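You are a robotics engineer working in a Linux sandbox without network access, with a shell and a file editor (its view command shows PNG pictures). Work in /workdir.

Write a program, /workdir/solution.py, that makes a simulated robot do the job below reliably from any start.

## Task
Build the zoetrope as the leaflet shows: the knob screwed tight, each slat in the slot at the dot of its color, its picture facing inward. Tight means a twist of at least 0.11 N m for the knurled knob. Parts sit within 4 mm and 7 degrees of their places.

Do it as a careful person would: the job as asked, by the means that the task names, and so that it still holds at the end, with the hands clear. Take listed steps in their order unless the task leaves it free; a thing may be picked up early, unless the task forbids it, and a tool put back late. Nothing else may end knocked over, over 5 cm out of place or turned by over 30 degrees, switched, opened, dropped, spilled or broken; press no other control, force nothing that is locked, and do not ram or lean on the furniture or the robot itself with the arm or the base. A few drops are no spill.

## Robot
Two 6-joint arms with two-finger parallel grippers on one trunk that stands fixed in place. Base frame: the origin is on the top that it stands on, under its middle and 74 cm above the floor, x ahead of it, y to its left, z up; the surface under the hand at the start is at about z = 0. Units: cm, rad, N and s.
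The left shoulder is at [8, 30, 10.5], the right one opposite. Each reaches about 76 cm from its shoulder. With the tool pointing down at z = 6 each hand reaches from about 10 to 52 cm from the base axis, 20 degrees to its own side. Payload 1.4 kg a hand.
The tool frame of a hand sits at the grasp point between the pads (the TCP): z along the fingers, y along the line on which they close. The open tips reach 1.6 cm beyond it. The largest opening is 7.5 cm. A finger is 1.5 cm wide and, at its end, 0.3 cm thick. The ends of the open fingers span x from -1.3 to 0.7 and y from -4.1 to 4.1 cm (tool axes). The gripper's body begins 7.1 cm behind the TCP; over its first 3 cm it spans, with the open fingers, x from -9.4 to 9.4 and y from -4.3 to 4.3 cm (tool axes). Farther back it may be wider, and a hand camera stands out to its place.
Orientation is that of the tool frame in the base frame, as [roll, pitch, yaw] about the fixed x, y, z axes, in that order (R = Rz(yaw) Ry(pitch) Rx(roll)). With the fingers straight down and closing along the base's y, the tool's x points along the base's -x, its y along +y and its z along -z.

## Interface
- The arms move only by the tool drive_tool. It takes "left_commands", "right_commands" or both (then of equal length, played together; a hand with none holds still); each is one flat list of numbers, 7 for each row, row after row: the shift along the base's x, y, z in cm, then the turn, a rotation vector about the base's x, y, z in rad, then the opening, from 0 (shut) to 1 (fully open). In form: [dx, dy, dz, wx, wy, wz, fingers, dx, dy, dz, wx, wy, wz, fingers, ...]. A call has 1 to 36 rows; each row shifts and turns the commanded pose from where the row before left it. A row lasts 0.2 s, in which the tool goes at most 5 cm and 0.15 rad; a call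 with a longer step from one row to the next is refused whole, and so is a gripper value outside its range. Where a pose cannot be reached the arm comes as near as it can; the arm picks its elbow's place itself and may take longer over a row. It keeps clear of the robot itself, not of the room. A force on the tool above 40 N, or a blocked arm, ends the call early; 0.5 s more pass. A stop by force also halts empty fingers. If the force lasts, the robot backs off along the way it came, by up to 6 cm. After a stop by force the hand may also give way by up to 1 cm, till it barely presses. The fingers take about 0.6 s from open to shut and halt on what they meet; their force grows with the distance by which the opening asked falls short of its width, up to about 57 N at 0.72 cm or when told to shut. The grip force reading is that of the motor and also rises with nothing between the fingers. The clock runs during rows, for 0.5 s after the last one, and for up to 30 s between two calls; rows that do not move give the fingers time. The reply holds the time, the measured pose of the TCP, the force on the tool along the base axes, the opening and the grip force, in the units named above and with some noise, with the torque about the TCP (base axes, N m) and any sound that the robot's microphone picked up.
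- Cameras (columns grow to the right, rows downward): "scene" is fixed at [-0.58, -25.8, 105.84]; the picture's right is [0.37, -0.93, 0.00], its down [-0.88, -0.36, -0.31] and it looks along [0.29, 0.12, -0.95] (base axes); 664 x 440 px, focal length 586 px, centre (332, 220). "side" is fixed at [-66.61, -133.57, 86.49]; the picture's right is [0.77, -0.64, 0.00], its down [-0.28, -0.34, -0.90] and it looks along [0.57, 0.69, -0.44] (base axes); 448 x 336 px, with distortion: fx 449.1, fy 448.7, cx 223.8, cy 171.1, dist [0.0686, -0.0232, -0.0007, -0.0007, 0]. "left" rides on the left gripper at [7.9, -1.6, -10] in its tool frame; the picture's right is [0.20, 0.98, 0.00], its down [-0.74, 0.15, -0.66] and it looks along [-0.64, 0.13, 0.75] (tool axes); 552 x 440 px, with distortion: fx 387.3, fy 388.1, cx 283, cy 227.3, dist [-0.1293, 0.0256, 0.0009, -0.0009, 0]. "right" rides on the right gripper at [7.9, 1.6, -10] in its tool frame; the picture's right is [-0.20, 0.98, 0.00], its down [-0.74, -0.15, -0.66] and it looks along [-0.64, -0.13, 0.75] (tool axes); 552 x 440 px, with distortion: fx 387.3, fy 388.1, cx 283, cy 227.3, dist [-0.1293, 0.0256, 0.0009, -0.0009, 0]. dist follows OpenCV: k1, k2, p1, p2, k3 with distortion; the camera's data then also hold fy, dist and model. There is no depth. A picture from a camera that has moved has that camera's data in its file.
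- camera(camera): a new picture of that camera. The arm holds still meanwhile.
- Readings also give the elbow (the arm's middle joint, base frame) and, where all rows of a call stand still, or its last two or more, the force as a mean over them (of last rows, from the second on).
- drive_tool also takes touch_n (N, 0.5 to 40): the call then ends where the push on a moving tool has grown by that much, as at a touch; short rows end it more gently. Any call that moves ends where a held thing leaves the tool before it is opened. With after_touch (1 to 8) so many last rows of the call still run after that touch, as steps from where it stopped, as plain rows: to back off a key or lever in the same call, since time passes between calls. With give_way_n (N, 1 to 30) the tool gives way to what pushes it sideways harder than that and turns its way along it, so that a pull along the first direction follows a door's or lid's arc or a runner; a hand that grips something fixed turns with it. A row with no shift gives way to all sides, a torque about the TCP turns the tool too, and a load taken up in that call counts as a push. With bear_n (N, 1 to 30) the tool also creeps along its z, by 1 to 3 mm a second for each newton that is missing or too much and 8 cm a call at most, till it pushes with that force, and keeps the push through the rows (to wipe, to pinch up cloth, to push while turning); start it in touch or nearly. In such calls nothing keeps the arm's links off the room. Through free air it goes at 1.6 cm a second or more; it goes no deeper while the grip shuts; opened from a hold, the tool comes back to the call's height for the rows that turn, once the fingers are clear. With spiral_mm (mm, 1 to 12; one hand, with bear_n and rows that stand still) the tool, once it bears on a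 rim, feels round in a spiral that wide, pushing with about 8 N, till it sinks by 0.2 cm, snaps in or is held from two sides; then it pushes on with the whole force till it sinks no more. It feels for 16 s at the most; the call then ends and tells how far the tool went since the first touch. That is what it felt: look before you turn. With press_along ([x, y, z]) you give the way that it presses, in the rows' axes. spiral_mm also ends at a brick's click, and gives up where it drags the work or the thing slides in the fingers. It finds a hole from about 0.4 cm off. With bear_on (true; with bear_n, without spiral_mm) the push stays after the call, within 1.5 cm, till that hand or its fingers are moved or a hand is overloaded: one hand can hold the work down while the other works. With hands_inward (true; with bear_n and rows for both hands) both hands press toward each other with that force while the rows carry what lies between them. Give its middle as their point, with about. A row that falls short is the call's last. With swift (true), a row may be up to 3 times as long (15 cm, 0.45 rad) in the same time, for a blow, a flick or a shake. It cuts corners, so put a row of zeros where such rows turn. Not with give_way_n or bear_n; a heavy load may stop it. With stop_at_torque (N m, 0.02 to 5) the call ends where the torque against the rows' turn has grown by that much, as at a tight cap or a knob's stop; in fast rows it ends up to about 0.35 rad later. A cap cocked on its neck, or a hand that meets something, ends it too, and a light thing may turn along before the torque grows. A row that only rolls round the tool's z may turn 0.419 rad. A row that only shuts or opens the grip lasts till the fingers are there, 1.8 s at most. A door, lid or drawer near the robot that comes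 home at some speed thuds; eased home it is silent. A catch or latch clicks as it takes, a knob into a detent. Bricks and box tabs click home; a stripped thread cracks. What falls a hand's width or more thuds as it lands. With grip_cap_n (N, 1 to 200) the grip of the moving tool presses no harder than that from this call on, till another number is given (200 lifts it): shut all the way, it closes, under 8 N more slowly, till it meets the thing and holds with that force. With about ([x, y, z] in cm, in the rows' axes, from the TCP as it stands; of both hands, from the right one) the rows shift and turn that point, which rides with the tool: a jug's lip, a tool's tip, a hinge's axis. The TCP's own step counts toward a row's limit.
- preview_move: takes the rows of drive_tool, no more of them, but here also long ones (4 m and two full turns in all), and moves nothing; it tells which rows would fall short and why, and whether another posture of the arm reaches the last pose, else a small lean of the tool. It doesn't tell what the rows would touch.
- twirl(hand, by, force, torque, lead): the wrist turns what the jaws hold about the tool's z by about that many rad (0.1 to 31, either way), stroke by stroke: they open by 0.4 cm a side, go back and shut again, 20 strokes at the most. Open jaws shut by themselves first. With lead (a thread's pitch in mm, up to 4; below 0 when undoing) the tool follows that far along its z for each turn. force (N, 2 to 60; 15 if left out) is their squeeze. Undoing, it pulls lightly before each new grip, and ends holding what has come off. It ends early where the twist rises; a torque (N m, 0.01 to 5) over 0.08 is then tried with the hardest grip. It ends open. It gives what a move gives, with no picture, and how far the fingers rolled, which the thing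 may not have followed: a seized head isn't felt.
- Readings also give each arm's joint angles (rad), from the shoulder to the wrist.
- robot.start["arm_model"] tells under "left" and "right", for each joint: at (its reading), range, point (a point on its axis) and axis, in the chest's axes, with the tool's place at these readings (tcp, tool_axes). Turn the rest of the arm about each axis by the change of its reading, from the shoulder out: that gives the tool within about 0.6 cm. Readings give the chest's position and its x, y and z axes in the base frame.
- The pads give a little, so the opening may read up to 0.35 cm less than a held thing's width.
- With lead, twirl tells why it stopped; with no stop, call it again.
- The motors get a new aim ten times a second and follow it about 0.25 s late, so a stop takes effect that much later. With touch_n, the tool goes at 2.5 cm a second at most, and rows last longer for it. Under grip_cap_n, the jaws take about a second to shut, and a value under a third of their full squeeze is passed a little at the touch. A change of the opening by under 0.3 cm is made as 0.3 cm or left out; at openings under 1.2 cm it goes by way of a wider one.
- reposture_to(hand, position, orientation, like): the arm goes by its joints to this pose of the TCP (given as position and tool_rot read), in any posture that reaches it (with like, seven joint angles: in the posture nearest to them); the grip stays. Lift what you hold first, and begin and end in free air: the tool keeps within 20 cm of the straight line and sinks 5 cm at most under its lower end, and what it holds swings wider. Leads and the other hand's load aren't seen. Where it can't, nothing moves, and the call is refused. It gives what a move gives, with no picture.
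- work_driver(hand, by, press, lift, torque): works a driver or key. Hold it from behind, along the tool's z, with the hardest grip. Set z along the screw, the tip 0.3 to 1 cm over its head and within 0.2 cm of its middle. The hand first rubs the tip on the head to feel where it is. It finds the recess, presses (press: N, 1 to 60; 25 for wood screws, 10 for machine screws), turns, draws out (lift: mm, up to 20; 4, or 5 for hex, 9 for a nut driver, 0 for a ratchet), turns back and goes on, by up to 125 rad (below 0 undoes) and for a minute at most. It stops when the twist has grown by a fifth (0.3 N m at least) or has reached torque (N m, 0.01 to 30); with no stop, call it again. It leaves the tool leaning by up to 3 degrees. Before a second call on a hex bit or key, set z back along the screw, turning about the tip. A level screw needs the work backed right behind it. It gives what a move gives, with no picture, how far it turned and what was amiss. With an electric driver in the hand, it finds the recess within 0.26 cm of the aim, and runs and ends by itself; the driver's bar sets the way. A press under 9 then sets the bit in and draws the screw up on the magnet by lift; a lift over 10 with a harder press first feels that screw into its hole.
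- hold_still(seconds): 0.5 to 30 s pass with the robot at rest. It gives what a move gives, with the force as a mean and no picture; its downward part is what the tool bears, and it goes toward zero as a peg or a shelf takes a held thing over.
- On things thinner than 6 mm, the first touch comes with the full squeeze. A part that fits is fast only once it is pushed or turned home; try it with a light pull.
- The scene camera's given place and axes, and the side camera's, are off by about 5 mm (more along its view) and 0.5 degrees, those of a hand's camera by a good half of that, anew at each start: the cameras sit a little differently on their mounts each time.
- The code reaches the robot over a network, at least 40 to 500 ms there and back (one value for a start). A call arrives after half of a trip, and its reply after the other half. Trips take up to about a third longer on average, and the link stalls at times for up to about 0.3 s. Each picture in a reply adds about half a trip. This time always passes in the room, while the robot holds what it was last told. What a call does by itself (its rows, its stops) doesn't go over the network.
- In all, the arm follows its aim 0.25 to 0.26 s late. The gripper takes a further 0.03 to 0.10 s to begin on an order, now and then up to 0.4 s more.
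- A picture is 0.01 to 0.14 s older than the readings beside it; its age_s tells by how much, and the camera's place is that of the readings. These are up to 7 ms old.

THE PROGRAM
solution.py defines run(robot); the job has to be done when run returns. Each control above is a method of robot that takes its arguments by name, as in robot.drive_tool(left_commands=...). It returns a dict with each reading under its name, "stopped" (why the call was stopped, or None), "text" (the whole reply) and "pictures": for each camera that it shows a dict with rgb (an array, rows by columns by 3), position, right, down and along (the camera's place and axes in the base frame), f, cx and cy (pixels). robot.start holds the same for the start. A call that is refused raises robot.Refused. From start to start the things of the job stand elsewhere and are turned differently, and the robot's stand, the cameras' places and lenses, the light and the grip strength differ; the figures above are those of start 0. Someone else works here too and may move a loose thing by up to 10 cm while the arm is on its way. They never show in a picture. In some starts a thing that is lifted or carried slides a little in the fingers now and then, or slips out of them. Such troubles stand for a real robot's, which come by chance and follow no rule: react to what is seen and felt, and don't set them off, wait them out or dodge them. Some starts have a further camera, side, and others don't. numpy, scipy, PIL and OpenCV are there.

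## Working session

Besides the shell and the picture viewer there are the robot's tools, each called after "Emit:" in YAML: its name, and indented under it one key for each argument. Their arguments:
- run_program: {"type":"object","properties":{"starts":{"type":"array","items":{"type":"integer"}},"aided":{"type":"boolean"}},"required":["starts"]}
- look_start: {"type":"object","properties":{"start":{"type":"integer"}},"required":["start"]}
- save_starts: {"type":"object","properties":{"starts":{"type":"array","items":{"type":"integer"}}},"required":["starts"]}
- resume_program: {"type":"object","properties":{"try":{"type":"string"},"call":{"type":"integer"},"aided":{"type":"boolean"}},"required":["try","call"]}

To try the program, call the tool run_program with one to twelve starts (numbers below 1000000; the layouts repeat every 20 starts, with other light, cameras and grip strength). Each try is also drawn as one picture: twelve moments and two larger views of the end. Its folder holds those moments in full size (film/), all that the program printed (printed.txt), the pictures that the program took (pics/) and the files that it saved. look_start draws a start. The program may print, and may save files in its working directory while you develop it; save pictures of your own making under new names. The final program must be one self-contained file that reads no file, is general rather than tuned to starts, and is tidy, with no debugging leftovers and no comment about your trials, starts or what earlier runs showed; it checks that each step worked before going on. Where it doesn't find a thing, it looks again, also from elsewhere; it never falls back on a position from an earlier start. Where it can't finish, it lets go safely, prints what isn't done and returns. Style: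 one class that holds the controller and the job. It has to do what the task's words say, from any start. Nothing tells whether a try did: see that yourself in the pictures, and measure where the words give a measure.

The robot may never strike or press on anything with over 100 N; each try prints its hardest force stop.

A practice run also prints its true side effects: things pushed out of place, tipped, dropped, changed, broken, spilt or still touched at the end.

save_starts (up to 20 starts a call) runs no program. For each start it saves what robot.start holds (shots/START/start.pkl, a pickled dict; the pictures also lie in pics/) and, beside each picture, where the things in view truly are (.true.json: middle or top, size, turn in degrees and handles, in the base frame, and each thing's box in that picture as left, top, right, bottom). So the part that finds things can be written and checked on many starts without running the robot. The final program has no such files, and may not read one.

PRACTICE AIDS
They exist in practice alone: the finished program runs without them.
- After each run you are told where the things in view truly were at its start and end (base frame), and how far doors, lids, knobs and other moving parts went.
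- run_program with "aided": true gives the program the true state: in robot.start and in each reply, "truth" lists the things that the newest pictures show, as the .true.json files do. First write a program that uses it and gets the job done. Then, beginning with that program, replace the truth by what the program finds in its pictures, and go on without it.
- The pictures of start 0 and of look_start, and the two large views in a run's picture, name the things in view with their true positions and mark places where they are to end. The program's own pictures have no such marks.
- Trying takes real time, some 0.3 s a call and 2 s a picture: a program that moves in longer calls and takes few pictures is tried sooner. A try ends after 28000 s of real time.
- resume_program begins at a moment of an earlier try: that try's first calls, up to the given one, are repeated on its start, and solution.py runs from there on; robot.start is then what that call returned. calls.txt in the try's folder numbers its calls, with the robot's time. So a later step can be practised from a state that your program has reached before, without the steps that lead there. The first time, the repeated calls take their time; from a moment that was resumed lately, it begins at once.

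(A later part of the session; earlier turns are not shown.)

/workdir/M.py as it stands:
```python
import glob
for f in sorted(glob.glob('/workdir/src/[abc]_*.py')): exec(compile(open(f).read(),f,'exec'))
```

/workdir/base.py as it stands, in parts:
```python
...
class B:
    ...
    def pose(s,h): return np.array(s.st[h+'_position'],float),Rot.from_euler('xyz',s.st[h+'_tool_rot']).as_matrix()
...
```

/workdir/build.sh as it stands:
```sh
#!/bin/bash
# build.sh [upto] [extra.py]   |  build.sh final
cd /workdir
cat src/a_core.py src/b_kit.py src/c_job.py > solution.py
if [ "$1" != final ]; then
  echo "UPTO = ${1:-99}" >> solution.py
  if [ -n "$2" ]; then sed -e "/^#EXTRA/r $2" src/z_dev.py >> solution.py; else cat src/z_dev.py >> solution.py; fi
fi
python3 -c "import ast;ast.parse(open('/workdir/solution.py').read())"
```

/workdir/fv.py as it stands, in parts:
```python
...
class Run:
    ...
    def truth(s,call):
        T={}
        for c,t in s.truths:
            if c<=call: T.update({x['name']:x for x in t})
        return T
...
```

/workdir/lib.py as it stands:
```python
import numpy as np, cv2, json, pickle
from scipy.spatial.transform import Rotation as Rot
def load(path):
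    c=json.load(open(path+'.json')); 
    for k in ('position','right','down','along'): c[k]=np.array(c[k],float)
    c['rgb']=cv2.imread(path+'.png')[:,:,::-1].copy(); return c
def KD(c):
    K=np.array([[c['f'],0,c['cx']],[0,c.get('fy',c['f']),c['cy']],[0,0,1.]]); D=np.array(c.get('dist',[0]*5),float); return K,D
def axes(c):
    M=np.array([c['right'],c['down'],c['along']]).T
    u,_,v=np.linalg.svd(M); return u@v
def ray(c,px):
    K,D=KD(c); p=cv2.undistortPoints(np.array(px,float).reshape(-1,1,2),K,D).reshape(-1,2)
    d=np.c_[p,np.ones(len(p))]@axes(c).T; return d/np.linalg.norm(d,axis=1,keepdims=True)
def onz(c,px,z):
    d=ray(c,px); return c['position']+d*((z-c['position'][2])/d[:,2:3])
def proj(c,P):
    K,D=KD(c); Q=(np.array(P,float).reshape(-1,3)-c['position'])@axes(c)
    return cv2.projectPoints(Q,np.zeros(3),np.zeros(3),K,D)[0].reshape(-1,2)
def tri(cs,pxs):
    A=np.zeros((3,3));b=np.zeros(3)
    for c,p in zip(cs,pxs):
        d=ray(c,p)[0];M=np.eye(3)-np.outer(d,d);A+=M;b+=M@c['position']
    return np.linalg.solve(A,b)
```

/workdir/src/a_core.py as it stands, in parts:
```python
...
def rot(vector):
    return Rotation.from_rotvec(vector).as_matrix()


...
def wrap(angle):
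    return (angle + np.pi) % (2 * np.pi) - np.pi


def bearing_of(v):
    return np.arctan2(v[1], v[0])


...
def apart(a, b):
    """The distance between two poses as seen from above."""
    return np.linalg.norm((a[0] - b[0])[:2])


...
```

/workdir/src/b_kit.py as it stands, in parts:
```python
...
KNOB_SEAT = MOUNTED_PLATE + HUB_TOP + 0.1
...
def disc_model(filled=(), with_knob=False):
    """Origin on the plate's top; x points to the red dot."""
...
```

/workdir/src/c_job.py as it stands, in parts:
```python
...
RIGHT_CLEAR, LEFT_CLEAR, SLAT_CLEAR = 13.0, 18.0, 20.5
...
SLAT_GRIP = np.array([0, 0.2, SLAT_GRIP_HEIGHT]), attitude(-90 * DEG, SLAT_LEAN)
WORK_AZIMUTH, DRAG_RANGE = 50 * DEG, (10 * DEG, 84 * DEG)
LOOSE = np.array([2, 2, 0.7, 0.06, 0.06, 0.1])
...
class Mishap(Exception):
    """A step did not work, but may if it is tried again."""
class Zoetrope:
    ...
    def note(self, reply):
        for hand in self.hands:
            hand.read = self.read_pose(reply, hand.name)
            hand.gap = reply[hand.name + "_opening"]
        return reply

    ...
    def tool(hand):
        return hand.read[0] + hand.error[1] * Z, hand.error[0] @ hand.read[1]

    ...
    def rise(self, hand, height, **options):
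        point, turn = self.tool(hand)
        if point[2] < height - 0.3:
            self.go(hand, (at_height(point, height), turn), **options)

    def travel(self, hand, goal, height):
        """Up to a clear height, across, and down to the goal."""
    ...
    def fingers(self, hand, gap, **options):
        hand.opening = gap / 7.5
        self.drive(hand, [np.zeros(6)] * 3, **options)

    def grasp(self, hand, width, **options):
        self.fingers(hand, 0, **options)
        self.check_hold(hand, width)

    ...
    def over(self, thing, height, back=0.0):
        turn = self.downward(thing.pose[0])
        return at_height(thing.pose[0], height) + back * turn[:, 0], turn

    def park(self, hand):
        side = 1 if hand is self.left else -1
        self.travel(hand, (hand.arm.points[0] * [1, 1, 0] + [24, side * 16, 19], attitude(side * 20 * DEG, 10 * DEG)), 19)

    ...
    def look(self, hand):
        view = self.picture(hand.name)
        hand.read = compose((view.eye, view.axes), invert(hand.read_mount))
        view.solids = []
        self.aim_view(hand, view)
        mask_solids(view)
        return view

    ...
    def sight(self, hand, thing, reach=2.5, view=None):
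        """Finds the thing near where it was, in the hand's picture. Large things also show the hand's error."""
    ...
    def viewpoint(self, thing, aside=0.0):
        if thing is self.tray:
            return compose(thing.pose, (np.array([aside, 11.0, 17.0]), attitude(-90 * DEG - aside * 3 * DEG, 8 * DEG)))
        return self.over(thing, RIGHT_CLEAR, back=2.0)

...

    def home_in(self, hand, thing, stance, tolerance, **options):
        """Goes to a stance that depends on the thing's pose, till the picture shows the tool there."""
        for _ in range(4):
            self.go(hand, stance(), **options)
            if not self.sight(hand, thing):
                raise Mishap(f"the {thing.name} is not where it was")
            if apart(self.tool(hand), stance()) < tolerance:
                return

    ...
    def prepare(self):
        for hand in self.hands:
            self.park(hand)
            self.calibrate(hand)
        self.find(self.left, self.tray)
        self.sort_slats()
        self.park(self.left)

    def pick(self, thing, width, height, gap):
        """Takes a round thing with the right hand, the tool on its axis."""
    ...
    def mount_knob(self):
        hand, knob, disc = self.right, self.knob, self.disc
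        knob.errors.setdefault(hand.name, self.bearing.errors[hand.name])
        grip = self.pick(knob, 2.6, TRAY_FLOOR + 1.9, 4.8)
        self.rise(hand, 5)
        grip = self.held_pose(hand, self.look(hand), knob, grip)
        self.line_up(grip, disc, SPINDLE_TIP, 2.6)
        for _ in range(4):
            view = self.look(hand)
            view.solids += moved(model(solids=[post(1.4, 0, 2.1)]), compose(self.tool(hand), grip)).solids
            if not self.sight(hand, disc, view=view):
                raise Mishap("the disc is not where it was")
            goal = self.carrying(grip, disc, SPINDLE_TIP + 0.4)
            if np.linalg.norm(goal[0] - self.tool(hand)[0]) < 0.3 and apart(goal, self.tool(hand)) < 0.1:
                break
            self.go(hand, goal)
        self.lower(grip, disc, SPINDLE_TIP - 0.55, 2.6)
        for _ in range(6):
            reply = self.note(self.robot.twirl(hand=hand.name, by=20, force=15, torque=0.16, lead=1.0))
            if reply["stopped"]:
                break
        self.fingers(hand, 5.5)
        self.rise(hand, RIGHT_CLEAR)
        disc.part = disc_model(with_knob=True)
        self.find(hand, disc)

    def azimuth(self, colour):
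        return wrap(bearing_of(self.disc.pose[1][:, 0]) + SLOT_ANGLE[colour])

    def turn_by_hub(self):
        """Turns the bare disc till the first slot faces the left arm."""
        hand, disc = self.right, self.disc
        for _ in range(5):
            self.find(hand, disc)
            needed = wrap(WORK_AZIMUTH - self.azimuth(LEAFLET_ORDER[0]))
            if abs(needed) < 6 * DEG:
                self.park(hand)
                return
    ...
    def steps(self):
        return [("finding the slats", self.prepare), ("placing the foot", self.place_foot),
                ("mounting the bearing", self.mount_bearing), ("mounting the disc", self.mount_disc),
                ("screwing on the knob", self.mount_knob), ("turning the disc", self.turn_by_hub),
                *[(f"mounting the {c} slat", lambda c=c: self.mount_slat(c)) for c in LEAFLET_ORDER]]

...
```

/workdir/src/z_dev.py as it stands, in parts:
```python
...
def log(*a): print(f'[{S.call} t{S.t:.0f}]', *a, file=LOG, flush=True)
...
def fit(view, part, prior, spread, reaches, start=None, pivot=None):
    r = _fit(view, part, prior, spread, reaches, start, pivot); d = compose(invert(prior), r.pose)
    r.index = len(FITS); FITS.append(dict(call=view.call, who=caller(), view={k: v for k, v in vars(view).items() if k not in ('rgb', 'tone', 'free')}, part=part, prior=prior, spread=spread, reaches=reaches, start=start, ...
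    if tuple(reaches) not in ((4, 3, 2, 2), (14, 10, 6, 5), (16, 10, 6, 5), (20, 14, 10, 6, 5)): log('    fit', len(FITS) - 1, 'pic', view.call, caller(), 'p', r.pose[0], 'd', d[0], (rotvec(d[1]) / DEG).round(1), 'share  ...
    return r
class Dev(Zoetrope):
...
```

```bash
cd /workdir && sed -n '/mounting the bearing/,$p' runs/011_start1/log.txt | grep -v '    fit.*sight<' | sed 's/stopped in row \([0-9]*\) (\w* hand): the force on the tool changed.*/TOUCH \1/' | cut -c1-200
```

```text
[33 t53] ===== mounting the bearing
[36 t61]  r travel<confirm<find 19 d [ 20.34 -35.08  -0.1 ] p [38.26, -48.12, 12.98] F [0.0, -0.1, 0.6] o 3.98   
[37 t61]     fit 77 pic 37 disc p [ 39.35 -50.24   0.27] d [ 0.34 -0.24 -0.7 ] [-11.    8.   -3.8] share 0.24 109 merit 39
[37 t61]     fit 85 pic 37 disc p [ 39.14 -51.84   1.2 ] d [-0.08  0.05  0.23] [-3.6 -0.7  1.1] share 0.96 469 merit 343
[37 t61]   sight disc True [ 39.07 -51.1    0.97] yaw -4.9 err [ 1.3  1.2 -0. ] 0.00 tool [ 38.3  -48.22  12.99]
[40 t65]  r travel<confirm<find 8 d [-13.16  -4.18   0.01] p [25.16, -52.31, 12.79] F [1.2, -1.4, 0.8] o 4.78   
[41 t65]   sight bearing True [ 25.13 -56.22   0.47] yaw -0.0 err [ 1.3  1.2 -0. ] 0.00 tool [ 25.19 -52.47  12.8 ]
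[42 t68]  r travel<confirm<find 6 d [-0.2   9.53  0.2 ] p [24.9, -42.87, 13.1] F [0.2, 0.6, -0.1] o 4.78   
[43 t68]   sight bearing True [ 25.73 -45.83   0.48] yaw 0.0 err [ 1.3  1.2 -0. ] 0.00 tool [ 24.94 -43.01  13.11]
[44 t69]  r home_in<pick<mount_bearing 4 d [ 0.79 -2.82 -8.31] p [25.61, -45.66, 4.84] F [0.2, -0.1, 0.9] o 4.78   
[45 t69]   sight bearing True [ 25.68 -45.98   0.42] yaw 0.0 err [ 1.3  1.2 -0. ] 0.00 tool [ 25.66 -45.82   4.87]
[46 t72]  r home_in<pick<mount_bearing 2 d [ 0.02 -0.15 -2.57] p [25.66, -45.86, 2.29] F [0.8, -0.4, 1.3] o 4.78 {'touch_n': 12}  
[47 t72]   sight bearing True [ 25.67 -45.99   0.36] yaw -0.0 err [ 1.3  1.2 -0. ] 0.00 tool [ 25.67 -45.99   2.28]
[48 t74]  r fingers<grasp<pick 3 d [0. 0. 0.] p [25.65, -45.82, 2.19] F [-1.5, 0.8, 1.7] o 2.47   
[49 t75]  r rise<mount_bearing<f 2 d [0.   0.   2.81] p [25.73, -45.85, 4.9] F [-0.6, 0.2, -1.6] o 2.47   
[50 t75]     fit 101 pic 50 held_pose<mount_bearing<f p [ 25.77 -46.09   3.  ] d [-0.03  0.11 -0.07] [ 0.4 -0.2 -0. ] share 0.86 55
[51 t80]  r travel<line_up<mount_bearing 21 d [-6.17 33.15  7.68] p [19.48, -12.71, 12.76] F [0.4, -0.8, 0.2] o 2.47   
[52 t80]     fit 103 pic 52 held_pose<mount_bearing<f p [ 19.54 -12.69  10.93] d [-0.    0.05  0.05] [ 0.2 -0.2 -0. ] share 0.89 57
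[52 t80]     fit 111 pic 52 foot p [ 19.73 -12.84  -0.  ] d [ 0.05  0.06 -0.  ] [-0.1 -0.1  0. ] share 0.89 147 merit 107
[52 t80]   sight foot True [ 19.7  -12.81   0.  ] yaw 0.0 err [-2.2  1.  -0. ] 0.03 tool [ 19.53 -12.67  12.79]
[53 t81]  r mount_bearing<f<<module> 1 d [ 0.15 -0.11 -1.34] p [19.58, -12.83, 11.39] F [-0.2, -0.8, -1.0] o 2.47   
[54 t81]     fit 113 pic 54 held_pose<mount_bearing<f p [ 19.64 -12.85   9.58] d [-0.01  0.01  0.01] [ 0.   0.4 -0. ] share 0.88 56
[54 t81]     fit 116 pic 54 foot p [ 19.69 -12.8    0.  ] d [-0.01  0.02  0.  ] [-0.   0.1  0. ] share 0.91 133 merit 103
[54 t81]   sight foot True [ 19.71 -12.79   0.  ] yaw 0.0 err [-2.2  0.9 -0. ] 0.02 tool [ 19.63 -12.81  11.42]
[55 t86]  r lower<mount_bearing<f 14 d [ 0.    0.   -6.57] p [19.61, -12.74, 5.38] F [-0.9, -1.2, -0.2] o 2.47 {'touch_n': 8} ["TOUCH 14
[56 t87]  r fingers<mount_bearing<f 3 d [0. 0. 0.] p [19.66, -12.8, 5.38] F [-0.8, -0.1, 0.3] o 4.78   
[57 t89]  r rise<mount_bearing<f 4 d [0.  0.  7.6] p [19.7, -12.86, 12.88] F [0.9, -0.1, -0.2] o 4.78   
[58 t90]  r home_in<mount_bearing<f 1 d [ 0.01  0.07 -0.7 ] p [19.72, -12.79, 12.31] F [0.1, 0.4, 0.7] o 4.78   
[59 t90]     fit 124 pic 59 foot p [ 19.72 -12.83  -0.01] d [ 0.01 -0.04 -0.01] [-0.  0.  0.] share 0.92 158 merit 115
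[59 t90]   sight foot True [ 19.73 -12.82   0.  ] yaw 0.0 err [-2.2  0.9 -0. ] 0.03 tool [ 19.72 -12.8   12.33]
[59 t90] ===== mounting the disc
[60 t95]  r travel<confirm<find 19 d [ 18.59 -36.45   0.7 ] p [38.29, -49.04, 12.88] F [-3.5, 0.7, -1.1] o 5.47   
[61 t95]     fit 136 pic 61 disc p [ 39.19 -51.16   0.98] d [ 0.12 -0.05  0.01] [-0.3 -0.2  0.1] share 0.95 447 merit 343
[61 t95]   sight disc True [ 39.15 -51.1    0.97] yaw -4.8 err [ 1.6  1.4 -0. ] 0.01 tool [ 38.34 -49.2   12.9 ]
[62 t97]  r home_in<pick<mount_disc 4 d [ 0.81 -1.89 -7.4 ] p [39.04, -50.9, 5.6] F [-0.3, 0.4, 0.5] o 5.47   
[63 t97]     fit 143 pic 63 disc p [ 39.17 -51.28   1.05] d [ 0.04 -0.18  0.08] [-0.1 -0.1 -0.1] share 0.95 389 merit 296
[63 t97]   sight disc True [ 39.17 -51.27   0.97] yaw -5.0 err [ 1.6  1.5 -0. ] -0.08 tool [ 39.1  -51.07   5.6 ]
[64 t99]  r home_in<pick<mount_disc 2 d [ 0.06 -0.2  -2.6 ] p [39.01, -51.13, 3.09] F [1.1, -1.0, 0.8] o 5.47 {'touch_n': 12}  
[65 t99]     fit 150 pic 65 disc p [ 39.16 -51.24   0.99] d [-0.01  0.04  0.02] [-0.1 -0.1  0.1] share 0.94 366 merit 288
[65 t99]   sight disc True [ 39.15 -51.23   0.97] yaw -4.9 err [ 1.7  1.5 -0. ] -0.09 tool [ 39.05 -51.28   3.  ]
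[66 t101]  r fingers<grasp<pick 3 d [0. 0. 0.] p [39.02, -51.21, 2.93] F [-1.4, 0.3, 0.0] o 3.29   
[67 t102]  r rise<mount_disc<f 2 d [0.   0.   3.16] p [39.07, -51.19, 5.88] F [-0.6, 0.2, -3.1] o 3.29   
[68 t108]  r travel<line_up<mount_disc 23 d [-19.38  38.24   7.22] p [19.66, -12.98, 13.33] F [0.1, -0.3, -0.9] o 3.29   
[69 t108]     fit 154 pic 69 mount_disc<f<<module> p [ 19.64 -12.99  11.57] d [-0.17  0.02  0.02] [-0.  -0.1 -0.1] share 0.93 345
[70 t109]  r mount_disc<f<<module> 1 d [ 0.09  0.17 -1.4 ] p [19.79, -12.85, 11.95] F [0.1, -0.1, -1.2] o 3.29   
[71 t112]  r lower<mount_disc<f 11 d [ 0.    0.   -5.15] p [19.69, -12.76, 7.37] F [-0.3, -1.1, -0.3] o 3.29 {'touch_n': 8} ["TOUCH 11
[72 t114]  r fingers<mount_disc<f 3 d [0. 0. 0.] p [19.72, -12.84, 7.35] F [0.6, -0.3, 0.6] o 5.5   
[73 t115]  r rise<mount_disc<f 3 d [0.   0.   5.62] p [19.74, -12.84, 12.93] F [-1.2, -1.0, -2.1] o 5.5   
[74 t116]  r travel<confirm<find 3 d [-1.93 -0.54  0.04] p [17.73, -13.32, 12.93] F [0.3, 1.1, 0.1] o 5.5   
[75 t116]     fit 160 pic 75 disc p [ 19.69 -12.86   5.57] d [-0.05  0.03  0.08] [ 0.5 -0.  -0. ] share 0.97 438 merit 336
[75 t116]   sight disc True [ 19.75 -12.88   5.49] yaw 79.4 err [-2.3  0.4 -0.1] -0.07 tool [ 17.69 -13.31  12.91]
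[75 t116] ===== screwing on the knob
[76 t122]  r travel<confirm<find 21 d [  7.4  -40.91   0.02] p [25.23, -54.24, 13.01] F [-0.4, 1.8, -1.7] o 4.8   
[77 t122]   sight knob True [ 25.12 -56.27   0.41] yaw -0.0 err [ 1.3  1.2 -0. ] 0.00 tool [ 25.26 -54.43  13.02]
[78 t124]  r home_in<pick<mount_knob 4 d [-0.14 -1.83 -8.22] p [25.13, -55.99, 4.91] F [1.4, -0.2, 0.5] o 4.8   
[79 t124]   sight knob True [ 25.11 -56.39   0.48] yaw 0.0 err [ 1.3  1.2 -0. ] 0.00 tool [ 25.13 -56.16   4.89]
[80 t126]  r home_in<pick<mount_knob 2 d [-0.02 -0.22 -2.59] p [25.02, -56.27, 2.35] F [0.8, 0.3, 0.3] o 4.8 {'touch_n': 12}  
[81 t126]   sight knob True [ 25.13 -56.47   0.34] yaw 0.0 err [ 1.3  1.2 -0. ] 0.00 tool [ 25.06 -56.43   2.35]
[82 t128]  r fingers<grasp<pick 3 d [0. 0. 0.] p [24.85, -56.2, 2.32] F [0.6, 0.2, 1.6] o 2.47   
[83 t129]  r rise<mount_knob<f 2 d [0.   0.   2.68] p [24.94, -56.3, 4.79] F [-1.3, 0.6, -0.8] o 2.47   
[84 t129]     fit 170 pic 84 held_pose<mount_knob<f p [ 24.96 -56.53   2.92] d [-0.32  0.22  0.09] [-2.1 -0.6 -0. ] share 0.89 47
[85 t135]  r travel<line_up<mount_knob 24 d [-5.24 43.67  7.85] p [19.71, -12.57, 12.76] F [1.2, 1.2, -0.7] o 2.47   
[86 t135]     fit 172 pic 86 disc p [ 19.76 -12.93   5.41] d [-0.05 -0.02 -0.08] [-0.1  0.3 -0.2] share 0.96 343 merit 273
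[86 t135]   sight disc True [ 19.75 -12.9    5.49] yaw 79.2 err [-2.   0.5 -0.1] 0.02 tool [ 19.71 -12.56  12.78]
[87 t137]  r mount_knob<f<<module> 1 d [ 0.05 -0.27 -1.29] p [19.78, -12.82, 11.52] F [-0.1, 0.0, 0.5] o 2.47   
[88 t137]     fit 180 pic 88 disc p [ 19.77 -12.91   5.48] d [-0.01 -0.02 -0.01] [-0.1  0.  -0. ] share 0.96 346 merit 278
[88 t137]   sight disc True [ 19.76 -12.91   5.49] yaw 79.2 err [-2.   0.5 -0. ] 0.02 tool [ 19.78 -12.8   11.57]
[89 t139]  r lower<mount_knob<f 4 d [ 0.    0.   -1.53] p [19.82, -12.81, 10.33] F [-1.1, -0.7, -0.3] o 2.47 {'touch_n': 8} ["TOUCH 4
[90 t208] twirl r mount_knob<f<<module> 1 d [0 0 0] p [19.55, -12.98, 10.45] F [0.3, -0.1, 0.1] o 3.91 {'hand': 'right', 'by': 20, 'force': 15, 'torque': 0.16, 'lead': 1.0} ['fingers rolled: 16.93', '
[91 t274] twirl r mount_knob<f<<module> 1 d [0 0 0] p [19.55, -13.0, 10.49] F [-0.1, 0.4, -0.3] o 3.82 {'hand': 'right', 'by': 20, 'force': 15, 'torque': 0.16, 'lead': 1.0} ['fingers rolled: 15.708', 
[92 t313] twirl r mount_knob<f<<module> 1 d [0 0 0] p [19.49, -12.8, 10.36] F [1.2, 0.1, -0.3] o 3.84 {'hand': 'right', 'by': 20, 'force': 15, 'torque': 0.16, 'lead': 1.0} ['fingers rolled: 4.677', 's
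[93 t314]  r fingers<mount_knob<f 3 d [0. 0. 0.] p [19.49, -12.8, 10.35] F [0.3, -0.4, -0.6] o 5.52   
[94 t315]  r rise<mount_knob<f 2 d [0.   0.   2.63] p [19.54, -12.75, 12.86] F [0.1, 0.1, -0.6] o 5.52   
[95 t318]  r travel<confirm<find 12 d [-1.7  -0.72  0.12] p [17.81, -13.41, 13.14] F [-0.3, 0.4, 0.8] o 5.52   
[96 t318]     fit 188 pic 96 disc p [ 19.82 -12.97   5.53] d [-0.05 -0.07  0.04] [ 0.2 -0.2 -0.1] share 0.96 410 merit 323
[96 t318]   sight disc True [ 19.84 -13.     5.49] yaw 79.1 err [-2.2  0.4 -0.1] -0.02 tool [ 17.84 -13.42  13.12]
[96 t318] ===== turning the disc
[97 t320]  r travel<confirm<find 1 d [ 0.08 -0.13 -0.12] p [17.86, -13.64, 13.04] F [0.8, 0.9, 0.7] o 5.52   
[98 t320]     fit 200 pic 98 disc p [ 19.87 -12.96   5.48] d [ 0.05 -0.01 -0.01] [-0.  -0.1  0. ] share 0.97 416 merit 317
[98 t320]   sight disc True [ 19.86 -12.96   5.49] yaw 79.1 err [-2.3  0.5 -0.1] -0.01 tool [ 17.84 -13.62  13.02]
[99 t322]  r fingers<turn_by_hub<f 3 d [0. 0. 0.] p [17.85, -13.64, 13.03] F [-0.5, 1.0, 0.9] o 5.52   
[100 t324]  r home_in<turn_by_hub<f 6 d [ 2.01  0.68 -1.02] p [19.86, -13.08, 12.03] F [-1.1, -1.7, -0.9] o 5.52   
[101 t324]     fit 207 pic 101 disc p [ 19.53 -12.77   5.46] d [ 0.13  0.36 -0.03] [-0.1  0.2  0.3] share 0.97 369 merit 295
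[101 t324]   sight disc True [ 19.53 -12.74   5.49] yaw 79.3 err [-2.   0.5 -0.1] 0.02 tool [ 19.82 -13.01  12.05]
[102 t326]  r home_in<turn_by_hub<f 2 d [-0.29  0.27 -3.66] p [19.48, -12.79, 8.33] F [1.6, 0.4, -0.3] o 5.52 {'touch_n': 12}  
[103 t326]     fit 212 pic 103 disc p [ 19.43 -12.74   5.5 ] d [-0.01  0.1   0.01] [ 0.  -0.1 -0. ] share 0.93 334 merit 267
[103 t326]   sight disc True [ 19.43 -12.74   5.49] yaw 79.3 err [-2.2  0.5 -0.1] 0.01 tool [ 19.4  -12.75   8.31]
[104 t329]  r fingers<grasp<turn_by_hub 3 d [0. 0. 0.] p [19.52, -12.73, 8.32] F [-0.7, -0.6, -0.2] o 3.34 {'grip_cap_n': 20}  
[105 t330]  r turn_by_hub<f<<module> 2 d [0. 0. 0.] p [19.49, -12.72, 8.33] F [-0.1, 0.5, 0.4] o 3.34   
[106 t332]  r fingers<turn_by_hub<f 3 d [0. 0. 0.] p [19.48, -12.72, 8.33] F [0.1, 0.2, -0.3] o 5.54 {'grip_cap_n': 200}  
[107 t333]  r rise<turn_by_hub<f 2 d [0.   0.   4.66] p [19.54, -12.81, 12.87] F [-0.6, -0.9, -1.2] o 5.54   
[108 t336]  r travel<confirm<find 9 d [-2.02 -0.52  0.12] p [17.49, -13.13, 13.06] F [0.9, 1.0, 0.1] o 5.54   
[109 t336]     fit 220 pic 109 disc p [ 19.78 -12.93   5.56] d [-0.16 -0.36  0.07] [ 0.2 -0.1 -0.7] share 0.97 410 merit 316
[109 t336]   sight disc True [ 19.81 -12.95   5.49] yaw 85.6 err [-2.3  0.3 -0.1] -0.07 tool [ 17.51 -13.11  13.  ]
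[110 t341]  r travel<park<turn_by_hub 19 d [ 12.5  -32.89   6.  ] p [29.82, -46.06, 19.04] F [-1.8, 1.4, -0.9] o 5.54   
[111 t342]  l travel<park<<module> 1 d [ 0.09  0.05 -0.05] p [29.96, 45.97, 18.91] F [0.0, 0.2, 0.8] o 7.49   
```

```bash
cd /workdir && for s in 1 2 4; do grep twirl runs/011_start$s/log.txt | sed 's/.*lead.: 1.0}//' ; echo; done; python3 - <<'E'
from fv import *
R=Run('011_start1'); T=R.truth(200)
for n in T:
    if 'slat' not in n or 'red' in n: print(T[n])
E
```

```text
 ['fingers rolled: 16.93', 'strokes: 6'] 
 ['fingers rolled: 15.708', 'strokes: 6'] 
 ['fingers rolled: 4.677', 'strokes: 4', 'stopped: the twist at the wrist rose to the torque asked for'] the twist at the wrist rose to the torque asked for

 ['fingers rolled: 16.93', 'strokes: 6'] 
 ['fingers rolled: 15.708', 'strokes: 6'] 
 ['fingers rolled: 4.904', 'strokes: 4', 'stopped: the twist at the wrist rose to the torque asked for'] the twist at the wrist rose to the torque asked for

 ['fingers rolled: 16.93', 'strokes: 6'] 
 ['fingers rolled: 15.708', 'strokes: 6'] 
 ['fingers rolled: 4.904', 'strokes: 3', 'stopped: the grip shut on nothing'] the grip shut on nothing

{'name': 'zoetrope foot', 'centre': [20.1, -13.6, 4.6], 'size': [12.0, 12.0, 9.2], 'yaw': 84.0, 'tilt': 0, 'foot_top_z': [0.0, 9.2]}
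{'name': 'brass bearing', 'centre': [20.1, -13.6, 4.2], 'size': [2.6, 2.5, 1.4], 'yaw': 179.0, 'tilt': 0, 'foot_top_z': [3.5, 4.9]}
{'name': 'slotted disc', 'centre': [20.1, -13.6, 6.4], 'size': [16.0, 16.0, 3.0], 'yaw': -1.0, 'tilt': 0, 'foot_top_z': [4.9, 7.9]}
{'name': 'red slat', 'centre': [31.4, 9.5, 5.4], 'size': [3.8, 0.4, 10.0], 'yaw': -90.0, 'tilt': 3, 'foot_top_z': [0.4, 10.4]}
{'name': 'knurled knob', 'centre': [20.1, -13.6, 9.1], 'size': [2.6, 2.6, 2.1], 'yaw': -168.0, 'tilt': 0, 'foot_top_z': [8.0, 10.1]}
{'name': 'red audio plug', 'centre': [39.1, 30.4, 1.1], 'size': [1.3, 1.3, 5.0], 'yaw': 90.0, 'tilt': 90, 'foot_top_z': [0.4, 1.7]}
{'name': 'green audio plug', 'centre': [44.1, 28.4, 1.1], 'size': [1.3, 1.3, 5.0], 'yaw': 90.0, 'tilt': 90, 'foot_top_z': [0.4, 1.8]}
{'name': 'yellow audio lead', 'centre': [31.1, 40.6, 0.6], 'corners': [[23.4, 41.5, 0.6], [23.5, 39.4, 0.6], [41.8, 41.6, 1.0], [41.8, 41.6, 1.0]], 'top_z': 1.0}
{'name': 'blue audio lead', 'centre': [31.1, 36.2, 0.6], 'corners': [[23.4, 37.1, 0.6], [23.5, 35.0, 0.6], [41.8, 37.2, 1.0], [41.8, 37.2, 1.0]], 'top_z': 1.0}
{'name': 'zoetrope tray', 'centre': [35.3, -50.1, 0.6], 'size': [24.0, 28.0, 1.1], 'yaw': -91.0, 'tilt': 0, 'foot_top_z': [0.0, 1.1]}
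{'name': 'green audio lead', 'centre': [31.1, 27.4, 0.6], 'corners': [[23.4, 28.3, 0.6], [23.5, 26.2, 0.6], [41.8, 28.4, 1.0], [41.8, 28.4, 1.0]], 'top_z': 1.0}
{'name': 'black power plug', 'centre': [43.9, -66.0, 1.1], 'size': [1.3, 1.3, 4.6], 'yaw': 90.0, 'tilt': 90, 'foot_top_z': [0.4, 1.8]}
{'name': 'black power lead', 'centre': [31.1, -67.0, 0.6], 'corners': [[23.4, -66.1, 0.6], [23.4, -68.3, 0.6], [41.8, -66.0, 1.0], [41.8, -66.0, 1.0]], 'top_z': 1.0}
```

View /workdir/runs/011_start1/film.png

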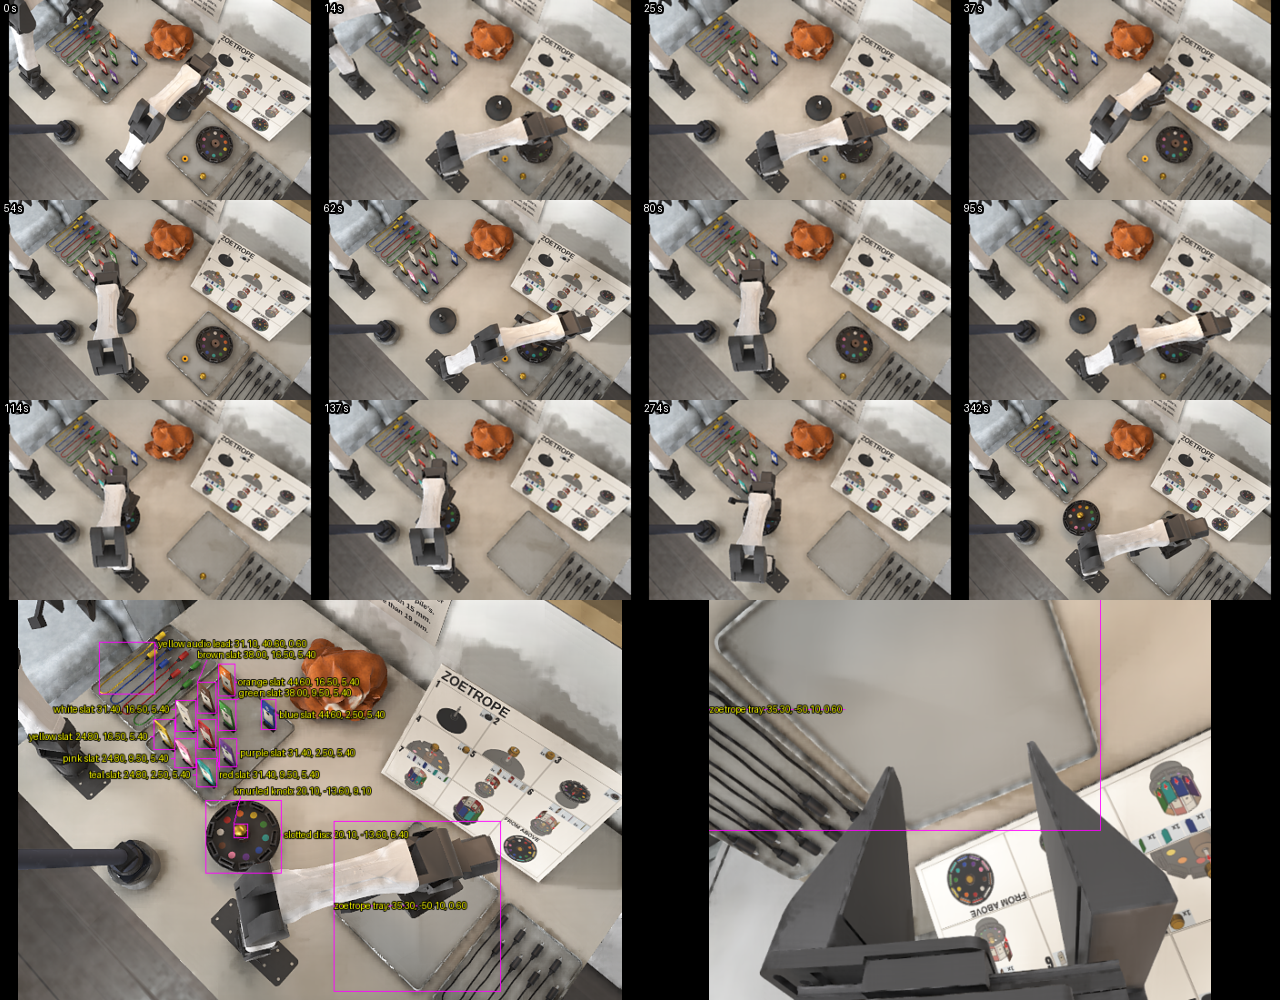

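```bash
cd /workdir && cat > lg.sh <<'E'
#!/bin/bash
# lg.sh RUN from [to]
sed -n "/===== .*$2/,/===== .*${3:-NEVER}/p" runs/$1*/log.txt | grep -v '    fit.*sight<' | sed 's/\["stopped in row \([0-9]*\) (\w* hand): the force on the tool changed.*/TOUCH \1/' | cut -c1-${W:-210}
E
chmod +x lg.sh; W=260 ./lg.sh 011_start4 knob turning | grep -v '    fit.*disc'; W=260 ./lg.sh 011_start2 knob turning | grep -v '    fit.*disc' | sed -n '8,22p'; grep -n twirl runs/00[2-8]*/printed.txt | head
```

```text
[77 t111] ===== screwing on the knob
[78 t117]  r travel<confirm<find 22 d [ -0.23 -36.01  -0.07] p [18.2, -43.72, 13.07] F [-0.2, -0.3, -1.1] o 4.8   
[79 t117]   sight knob True [ 18.18 -45.85   0.52] yaw 0.0 err [-0.6  0.9  0. ] 0.06 tool [ 18.37 -43.77  13.07]
[80 t119]  r home_in<pick<mount_knob 4 d [-0.19 -2.08 -8.27] p [18.18, -45.92, 4.85] F [-0.4, 0.8, 0.9] o 4.8   
[81 t119]   sight knob True [ 17.95 -45.87   0.54] yaw -0.0 err [-0.6  0.9  0. ] 0.06 tool [ 18.34 -45.96   4.89]
[82 t120]  r home_in<pick<mount_knob 1 d [-0.39  0.09 -0.09] p [17.73, -45.83, 4.71] F [0.4, -1.1, 0.5] o 4.8   
[83 t120]   sight knob True [ 17.99 -45.91   0.47] yaw -0.0 err [-0.6  0.9  0. ] 0.06 tool [ 17.92 -45.88   4.75]
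[84 t122]  r home_in<pick<mount_knob 1 d [ 0.07 -0.03 -2.45] p [17.72, -45.76, 2.38] F [-0.4, 0.6, 0.6] o 4.8 {'touch_n': 12}  
[85 t122]   sight knob True [ 17.99 -45.95   0.32] yaw -0.0 err [-0.6  0.9  0. ] 0.06 tool [ 17.91 -45.84   2.32]
[86 t123]  r home_in<pick<mount_knob 1 d [ 0.07 -0.11 -0.02] p [17.76, -45.86, 2.23] F [0.0, 0.6, -0.5] o 4.8 {'touch_n': 12}  
[87 t123]   sight knob True [ 17.95 -45.99   0.29] yaw -0.0 err [-0.6  0.9  0. ] 0.06 tool [ 17.96 -45.91   2.25]
[88 t125]  r fingers<grasp<pick 3 d [0. 0. 0.] p [17.81, -45.9, 2.23] F [-0.9, 0.8, 0.2] o 2.44   
[89 t126]  r rise<mount_knob<f 2 d [0.   0.   2.71] p [17.79, -45.9, 4.87] F [0.2, 0.1, -1.1] o 2.44   
[90 t126]     fit 156 pic 90 held_pose<mount_knob<f p [ 17.92 -45.99   2.94] d [-0.21  0.06  0.04] [-1.5  0.  -0. ] share 0.84 46
[91 t132]  r travel<line_up<mount_knob 25 d [ 2.3  39.03  7.88] p [20.31, -6.89, 12.88] F [-0.1, 1.1, 0.4] o 2.44   
[92 t132]   sight disc True [20.29 -7.06  5.49] yaw 76.6 err [-1.7 -1.  -0. ] -0.03 tool [20.22 -6.93 12.77]
[93 t133]  r mount_knob<f<<module> 1 d [ 0.07 -0.06 -1.22] p [20.33, -7.03, 11.66] F [0.5, 0.0, -0.7] o 2.44   
[94 t133]   sight disc True [20.37 -7.11  5.49] yaw 76.4 err [-1.7 -1.  -0. ] -0.06 tool [20.3  -7.04 11.55]
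[95 t135]  r lower<mount_knob<f 3 d [ 0.    0.   -1.44] p [20.44, -6.96, 10.43] F [-1.1, -0.7, -0.6] o 2.44 {'touch_n': 8} TOUCH 3
[96 t199] twirl r mount_knob<f<<module> 1 d [0 0 0] p [20.22, -6.82, 10.86] F [1.0, 0.4, 0.9] o 3.92 {'hand': 'right', 'by': 20, 'force': 15, 'torque': 0.16, 'lead': 1.0} ['fingers rolled: 16.93', 'strokes: 6'] 
[97 t261] twirl r mount_knob<f<<module> 1 d [0 0 0] p [20.23, -6.87, 11.07] F [0.0, 0.5, 0.9] o 3.78 {'hand': 'right', 'by': 20, 'force': 15, 'torque': 0.16, 'lead': 1.0} ['fingers rolled: 15.708', 'strokes: 6'] 
[98 t303] twirl r mount_knob<f<<module> 1 d [0 0 0] p [20.35, -6.95, 11.86] F [0.1, 0.3, 0.9] o 0.0 {'hand': 'right', 'by': 20, 'force': 15, 'torque': 0.16, 'lead': 1.0} ['fingers rolled: 4.904', 'strokes: 3', 'stopped: the grip shut on nothing'] the grip shut
[99 t304]  r fingers<mount_knob<f 3 d [0. 0. 0.] p [20.24, -6.9, 11.84] F [0.5, 0.8, 0.2] o 5.56   
[100 t305]  r rise<mount_knob<f 1 d [0.   0.   1.22] p [20.24, -6.87, 12.94] F [-0.4, 0.4, 0.1] o 5.56   
[101 t308]  r travel<confirm<find 10 d [-1.72 -1.02  0.12] p [18.54, -7.93, 13.12] F [0.5, 0.7, -0.1] o 5.56   
[102 t308]   sight disc True [20.37 -7.06  5.49] yaw 76.3 err [-1.6 -1.  -0. ] -0.11 tool [18.51 -7.96 13.02]
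[102 t308] ===== turning the disc
[87 t120]  r home_in<pick<mount_knob 1 d [-0.05  0.19  0.04] p [25.61, -54.0, 2.14] F [2.4, -2.0, 1.0] o 4.82 {'touch_n': 12}  
[88 t120]   sight knob True [ 25.37 -53.99   0.38] yaw -0.0 err [-0.4  0.1  0. ] 0.08 tool [ 25.39 -54.1    2.24]
[89 t122]  r fingers<grasp<pick 3 d [0. 0. 0.] p [25.53, -53.9, 2.12] F [-0.6, 1.5, -0.2] o 2.48   
[90 t123]  r rise<mount_knob<f 2 d [0.  0.  2.8] p [25.61, -53.98, 4.78] F [0.5, -0.8, -2.1] o 2.48   
[91 t123]     fit 182 pic 91 held_pose<mount_knob<f p [ 25.33 -53.98   3.03] d [0.11 0.18 0.02] [-1.3  0.  -0. ] share 0.84 46
[92 t129]  r travel<line_up<mount_knob 23 d [-5.   41.76  7.76] p [20.52, -12.11, 12.7] F [1.5, -0.1, -0.2] o 2.48   
[93 t129]   sight disc True [ 20.26 -12.41   5.49] yaw 83.0 err [-1.  -0.9 -0. ] -0.00 tool [ 20.52 -12.08  12.69]
[94 t130]  r mount_knob<f<<module> 1 d [-0.14 -0.25 -1.29] p [20.41, -12.38, 11.34] F [-0.5, 0.7, -0.4] o 2.48   
[95 t130]   sight disc True [ 20.24 -12.41   5.49] yaw 83.0 err [-1. -1. -0.] -0.01 tool [ 20.43 -12.35  11.32]
[96 t132]  r lower<mount_knob<f 3 d [ 0.    0.   -1.37] p [20.43, -12.33, 10.33] F [-1.6, 0.0, 0.8] o 2.48 {'touch_n': 8} TOUCH 3
[97 t196] twirl r mount_knob<f<<module> 1 d [0 0 0] p [20.16, -12.45, 10.35] F [-0.2, 0.4, 1.1] o 3.92 {'hand': 'right', 'by': 20, 'force': 15, 'torque': 0.16, 'lead': 1.0} ['fingers rolled: 16.93', 'strokes: 6'] 
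[98 t259] twirl r mount_knob<f<<module> 1 d [0 0 0] p [20.21, -12.47, 10.31] F [1.1, 0.4, 0.6] o 4.0 {'hand': 'right', 'by': 20, 'force': 15, 'torque': 0.16, 'lead': 1.0} ['fingers rolled: 15.708', 'strokes: 6'] 
[99 t296] twirl r mount_knob<f<<module> 1 d [0 0 0] p [20.15, -12.45, 10.28] F [-0.1, -0.6, 0.4] o 3.89 {'hand': 'right', 'by': 20, 'force': 15, 'torque': 0.16, 'lead': 1.0} ['fingers rolled: 4.904', 'strokes: 4', 'stopped: the twist at the wrist rose to the t
[100 t297]  r fingers<mount_knob<f 3 d [0. 0. 0.] p [20.2, -12.48, 10.29] F [-0.3, 0.3, -1.1] o 5.51   
[101 t298]  r rise<mount_knob<f 2 d [0.   0.   2.72] p [20.19, -12.53, 12.98] F [0.8, 0.0, -0.3] o 5.51   
runs/004_start0/printed.txt:165:116 twirl [24.75 -9.83 10.2 ] [0.7, 0.8, 0.6] [-0.01, -0.02, 0.01] 7.5 ['fingers rolled: 13.963', 'strokes: 5']
runs/005_start0/printed.txt:1:1 twirl 232.9 [24.74 -9.6  10.13] [-0.5, -0.9, -1.1] [0.0, -0.01, -0.01] 5.92 ['fingers rolled: 12.566', 'strokes: 5'] None
runs/005_start0/printed.txt:6:3 twirl 306.5 [24.64 -9.69 10.09] [0.5, 0.9, 0.6] [0.02, -0.01, -0.01] 5.73 ['fingers rolled: 10.769', 'strokes: 6', 'stopped: the twist at the wrist rose to the torque asked for'] the twist at the wrist rose to the torque asked for
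```

```bash
cd /workdir && python3 - <<'E'
p='src/c_job.py'; s=open(p).read()
old=s[s.index('        for _ in range(6):\n            reply = self.note(self.robot.twirl'):s.index('    def azimuth(self')]
new='''        disc.part = disc_model(with_knob=True)

    def tighten_knob(self):
        hand, disc = self.right, self.disc
        for _ in range(12):
            reply = self.note(self.robot.twirl(hand=hand.name, by=10, force=15, torque=KNOB_TORQUE, lead=1.0))
            self.fingers(hand, 4.8)
            if "twist" in (reply["stopped"] or ""):
                self.rise(hand, RIGHT_CLEAR)
                return
            self.home_in(hand, disc, lambda: self.over(disc, KNOB_SEAT + 2.0), 0.15, touch_n=12)
        raise Mishap("the knob doesn't get tight")

'''
s=s.replace(old,new)
s=s.replace('''("screwing on the knob", self.mount_knob), ''','''("mounting the knob", self.mount_knob), ("tightening the knob", self.tighten_knob),
                ''')
s=s.replace('''WORK_AZIMUTH, DRAG''','''KNOB_TORQUE = 0.16
WORK_AZIMUTH, DRAG''')
s=s.replace('''    def home_in(self''','''    def watch(self, hand, thing):
        view = self.look(hand)
        if not self.sight(hand, thing, view=view):
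            raise Mishap(f"the {thing.name} is not where it was")
        return view

    def take_heading(self, hand, thing, stances):
        """Corrects the hand's error about the vertical by how the thing seems to shift between two stances."""
        seen = []
        for stance in stances:
            self.travel(hand, stance, LEFT_CLEAR)
            self.watch(hand, thing)
            seen.append((self.tool(hand)[0], thing.pose[0]))
        walked, drift = np.subtract(seen[1], seen[0])
        turn = rot(np.clip(wrap(bearing_of(walked) - bearing_of(walked - drift)), -0.12, 0.12) * Z)
        thing.errors[hand.name] = hand.error = turn @ hand.error[0], hand.error[1]
        thing.pose = seen[1][0] + turn @ (thing.pose[0] - seen[1][0]), turn @ thing.pose[1]

    def home_in(self''')
s=s.replace('''            if not self.sight(hand, thing):
                raise Mishap(f"the {thing.name} is not where it was")
            if apart(self.tool(hand), stance())''','''            self.watch(hand, thing)
            if apart(self.tool(hand), stance())''')
s=s.replace('''        self.sort_slats()
        self.park(self.left)
''','''        self.sort_slats()
        self.take_heading(self.left, self.tray, [self.viewpoint(self.tray, aside) for aside in (-7, 6)])
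        self.park(self.left)
''')
open(p,'w').write(s)
E
cat > x_a.py <<'E'
def sort_slats(self):
    Zoetrope.sort_slats(self)
    self.in_tray = dict(zip(['teal','pink','yellow','purple','red','white','green','brown','blue','orange'], range(10)))
Dev.sort_slats = sort_slats
def tighten_knob(self):
    Zoetrope.tighten_knob(self)
    hand, disc = self.right, self.disc
    self.home_in(hand, disc, lambda: self.over(disc, KNOB_SEAT + 2.0), 0.15, touch_n=12)
    self.look(hand); log('KNOB', S.truth['knurled knob'], S.truth['zoetrope foot'])
    self.grasp(hand, 2.6)
    for k in range(8):
        r = self.robot.drive_tool(right_commands=[0, 0, 0, 0, 0, -0.015, 0] + [0] * 14); self.note(r); self.look(hand)
        log('KNOB', r['right_torque'], r['right_joint angles'][-2:], S.truth['knurled knob']['yaw'], S.truth['zoetrope foot']['yaw'])
        if abs(r['right_torque'][2]) > 0.15: break
    self.fingers(hand, 4.8); self.rise(hand, RIGHT_CLEAR)
Dev.tighten_knob = tighten_knob
E
./build.sh 10 x_a.py
```

```text
(no output)
```

Emit:
run_program:
  starts: [1,4]
  aided: true

```text
start 1: the program ran to its end; ended at 131 s after 85 calls; force stops 0; side effects: none; picture: runs/012_start1/film.png
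truly, at the start (base frame, cm): zoetrope foot middle [41.3, -28.0, 4.6], turned 85.0 degrees; brass bearing middle [25.7, -44.9, 1.1], turned 88.0 degrees; slotted disc middle [39.1, -50.3, 1.9], turned -92.0 degrees; red slat middle [31.4, 9.5, 5.4], turned -90.0 degrees; orange slat middle [44.6, 16.5, 5.4], turned -90.0 degrees; yellow slat middle [24.8, 16.5, 5.4], turned -90.0 degrees; green slat middle [38.0, 9.5, 5.4], turned -90.0 degrees; teal slat middle [24.8, 2.5, 5.4], turned -90.0 degrees; blue slat middle [44.6, 2.5, 5.4], turned -90.0 degrees; purple slat middle [31.4, 2.5, 5.4], turned -90.0 degrees; pink slat middle [24.8, 9.5, 5.4], turned -90.0 degrees; brown slat middle [38.0, 16.5, 5.4], turned -90.0 degrees; white slat middle [31.4, 16.5, 5.4], turned -90.0 degrees; knurled knob middle [25.4, -54.9, 1.5], turned 88.0 degrees; red audio plug middle [39.1, 30.4, 1.1], turned 90.0 degrees; green audio plug middle [39.1, 26.0, 1.1], turned 90.0 degrees
truly, at the end (base frame, cm): zoetrope foot middle [20.1, -13.2, 4.6], turned 84.0 degrees; brass bearing middle [20.2, -13.2, 4.2], turned 179.0 degrees; slotted disc middle [20.1, -13.2, 6.4], turned -8.0 degrees; red slat middle [31.4, 9.5, 5.4], turned -90.0 degrees; orange slat middle [44.6, 16.5, 5.4], turned -90.0 degrees; yellow slat middle [24.8, 16.5, 5.4], turned -90.0 degrees; green slat middle [38.0, 9.5, 5.4], turned -90.0 degrees; teal slat middle [24.8, 2.5, 5.4], turned -90.0 degrees; blue slat middle [44.6, 2.5, 5.4], turned -90.0 degrees; purple slat middle [31.4, 2.5, 5.4], turned -90.0 degrees; pink slat middle [24.8, 9.5, 5.4], turned -90.0 degrees; brown slat middle [38.0, 16.5, 5.4], turned -90.0 degrees; white slat middle [31.4, 16.5, 5.4], turned -90.0 degrees; knurled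 knob middle [25.1, -49.7, 1.5], turned 78.0 degrees; zoetrope tray middle [35.1, -50.2, 0.6], turned -92.0 degrees; black power lead middle [31.1, -67.0, 0.6]
EXC <run_path>.Mishap: the knob is not where it was

start 4: the program ran to its end; ended at 442 s after 198 calls; force stops 0; side effects: none; picture: runs/012_start4/film.png
truly, at the start (base frame, cm): zoetrope foot middle [23.9, -9.3, 4.6], turned 8.0 degrees; brass bearing middle [20.0, -35.6, 1.1], turned 79.0 degrees; slotted disc middle [32.2, -43.2, 1.9], turned -101.0 degrees; red slat middle [25.1, 15.3, 5.4], turned -90.0 degrees; orange slat middle [38.3, 22.3, 5.4], turned -90.0 degrees; yellow slat middle [18.5, 22.3, 5.4], turned -90.0 degrees; green slat middle [31.7, 15.3, 5.4], turned -90.0 degrees; teal slat middle [18.5, 8.3, 5.4], turned -90.0 degrees; blue slat middle [38.3, 8.3, 5.4], turned -90.0 degrees; purple slat middle [25.1, 8.3, 5.4], turned -90.0 degrees; pink slat middle [18.5, 15.3, 5.4], turned -90.0 degrees; brown slat middle [31.7, 22.3, 5.4], turned -90.0 degrees; white slat middle [25.1, 22.3, 5.4], turned -90.0 degrees; knurled knob middle [18.0, -45.4, 1.5], turned 79.0 degrees; green audio plug middle [39.1, 33.4, 1.1], turned 90.0 degrees; green audio plug middle [34.1, 31.0, 1.1], turned 90.0 degrees
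truly, at the end (base frame, cm): zoetrope foot middle [20.5, -7.4, 4.6], turned 6.0 degrees; brass bearing middle [20.4, -7.4, 4.2], turned 152.0 degrees; slotted disc middle [20.5, -7.4, 6.4], turned -111.0 degrees; red slat middle [27.1, -9.9, 10.5], turned -111.0 degrees; orange slat middle [24.3, -13.3, 10.5], turned -147.0 degrees; yellow slat middle [18.5, 22.3, 5.4], turned -90.0 degrees; green slat middle [31.7, 15.3, 5.4], turned -90.0 degrees; teal slat middle [18.5, 8.3, 5.4], turned -90.0 degrees; blue slat middle [38.3, 8.3, 5.4], turned -90.0 degrees; purple slat middle [25.1, 8.3, 5.4], turned -90.0 degrees; pink slat middle [18.5, 15.3, 5.4], turned -90.0 degrees; brown slat middle [31.7, 22.3, 5.4], turned -90.0 degrees; white slat middle [27.1, -5.6, 10.5], turned -75.0 degrees; knurled knob middle [20.5, -7.4, 9.1], turned -170.0 degrees; yellow audio plug middle [34.1, 44.2, 1.1], turned 90.0 degrees; yellow audio lead middle [26.1, 45.6, 0.6]
```

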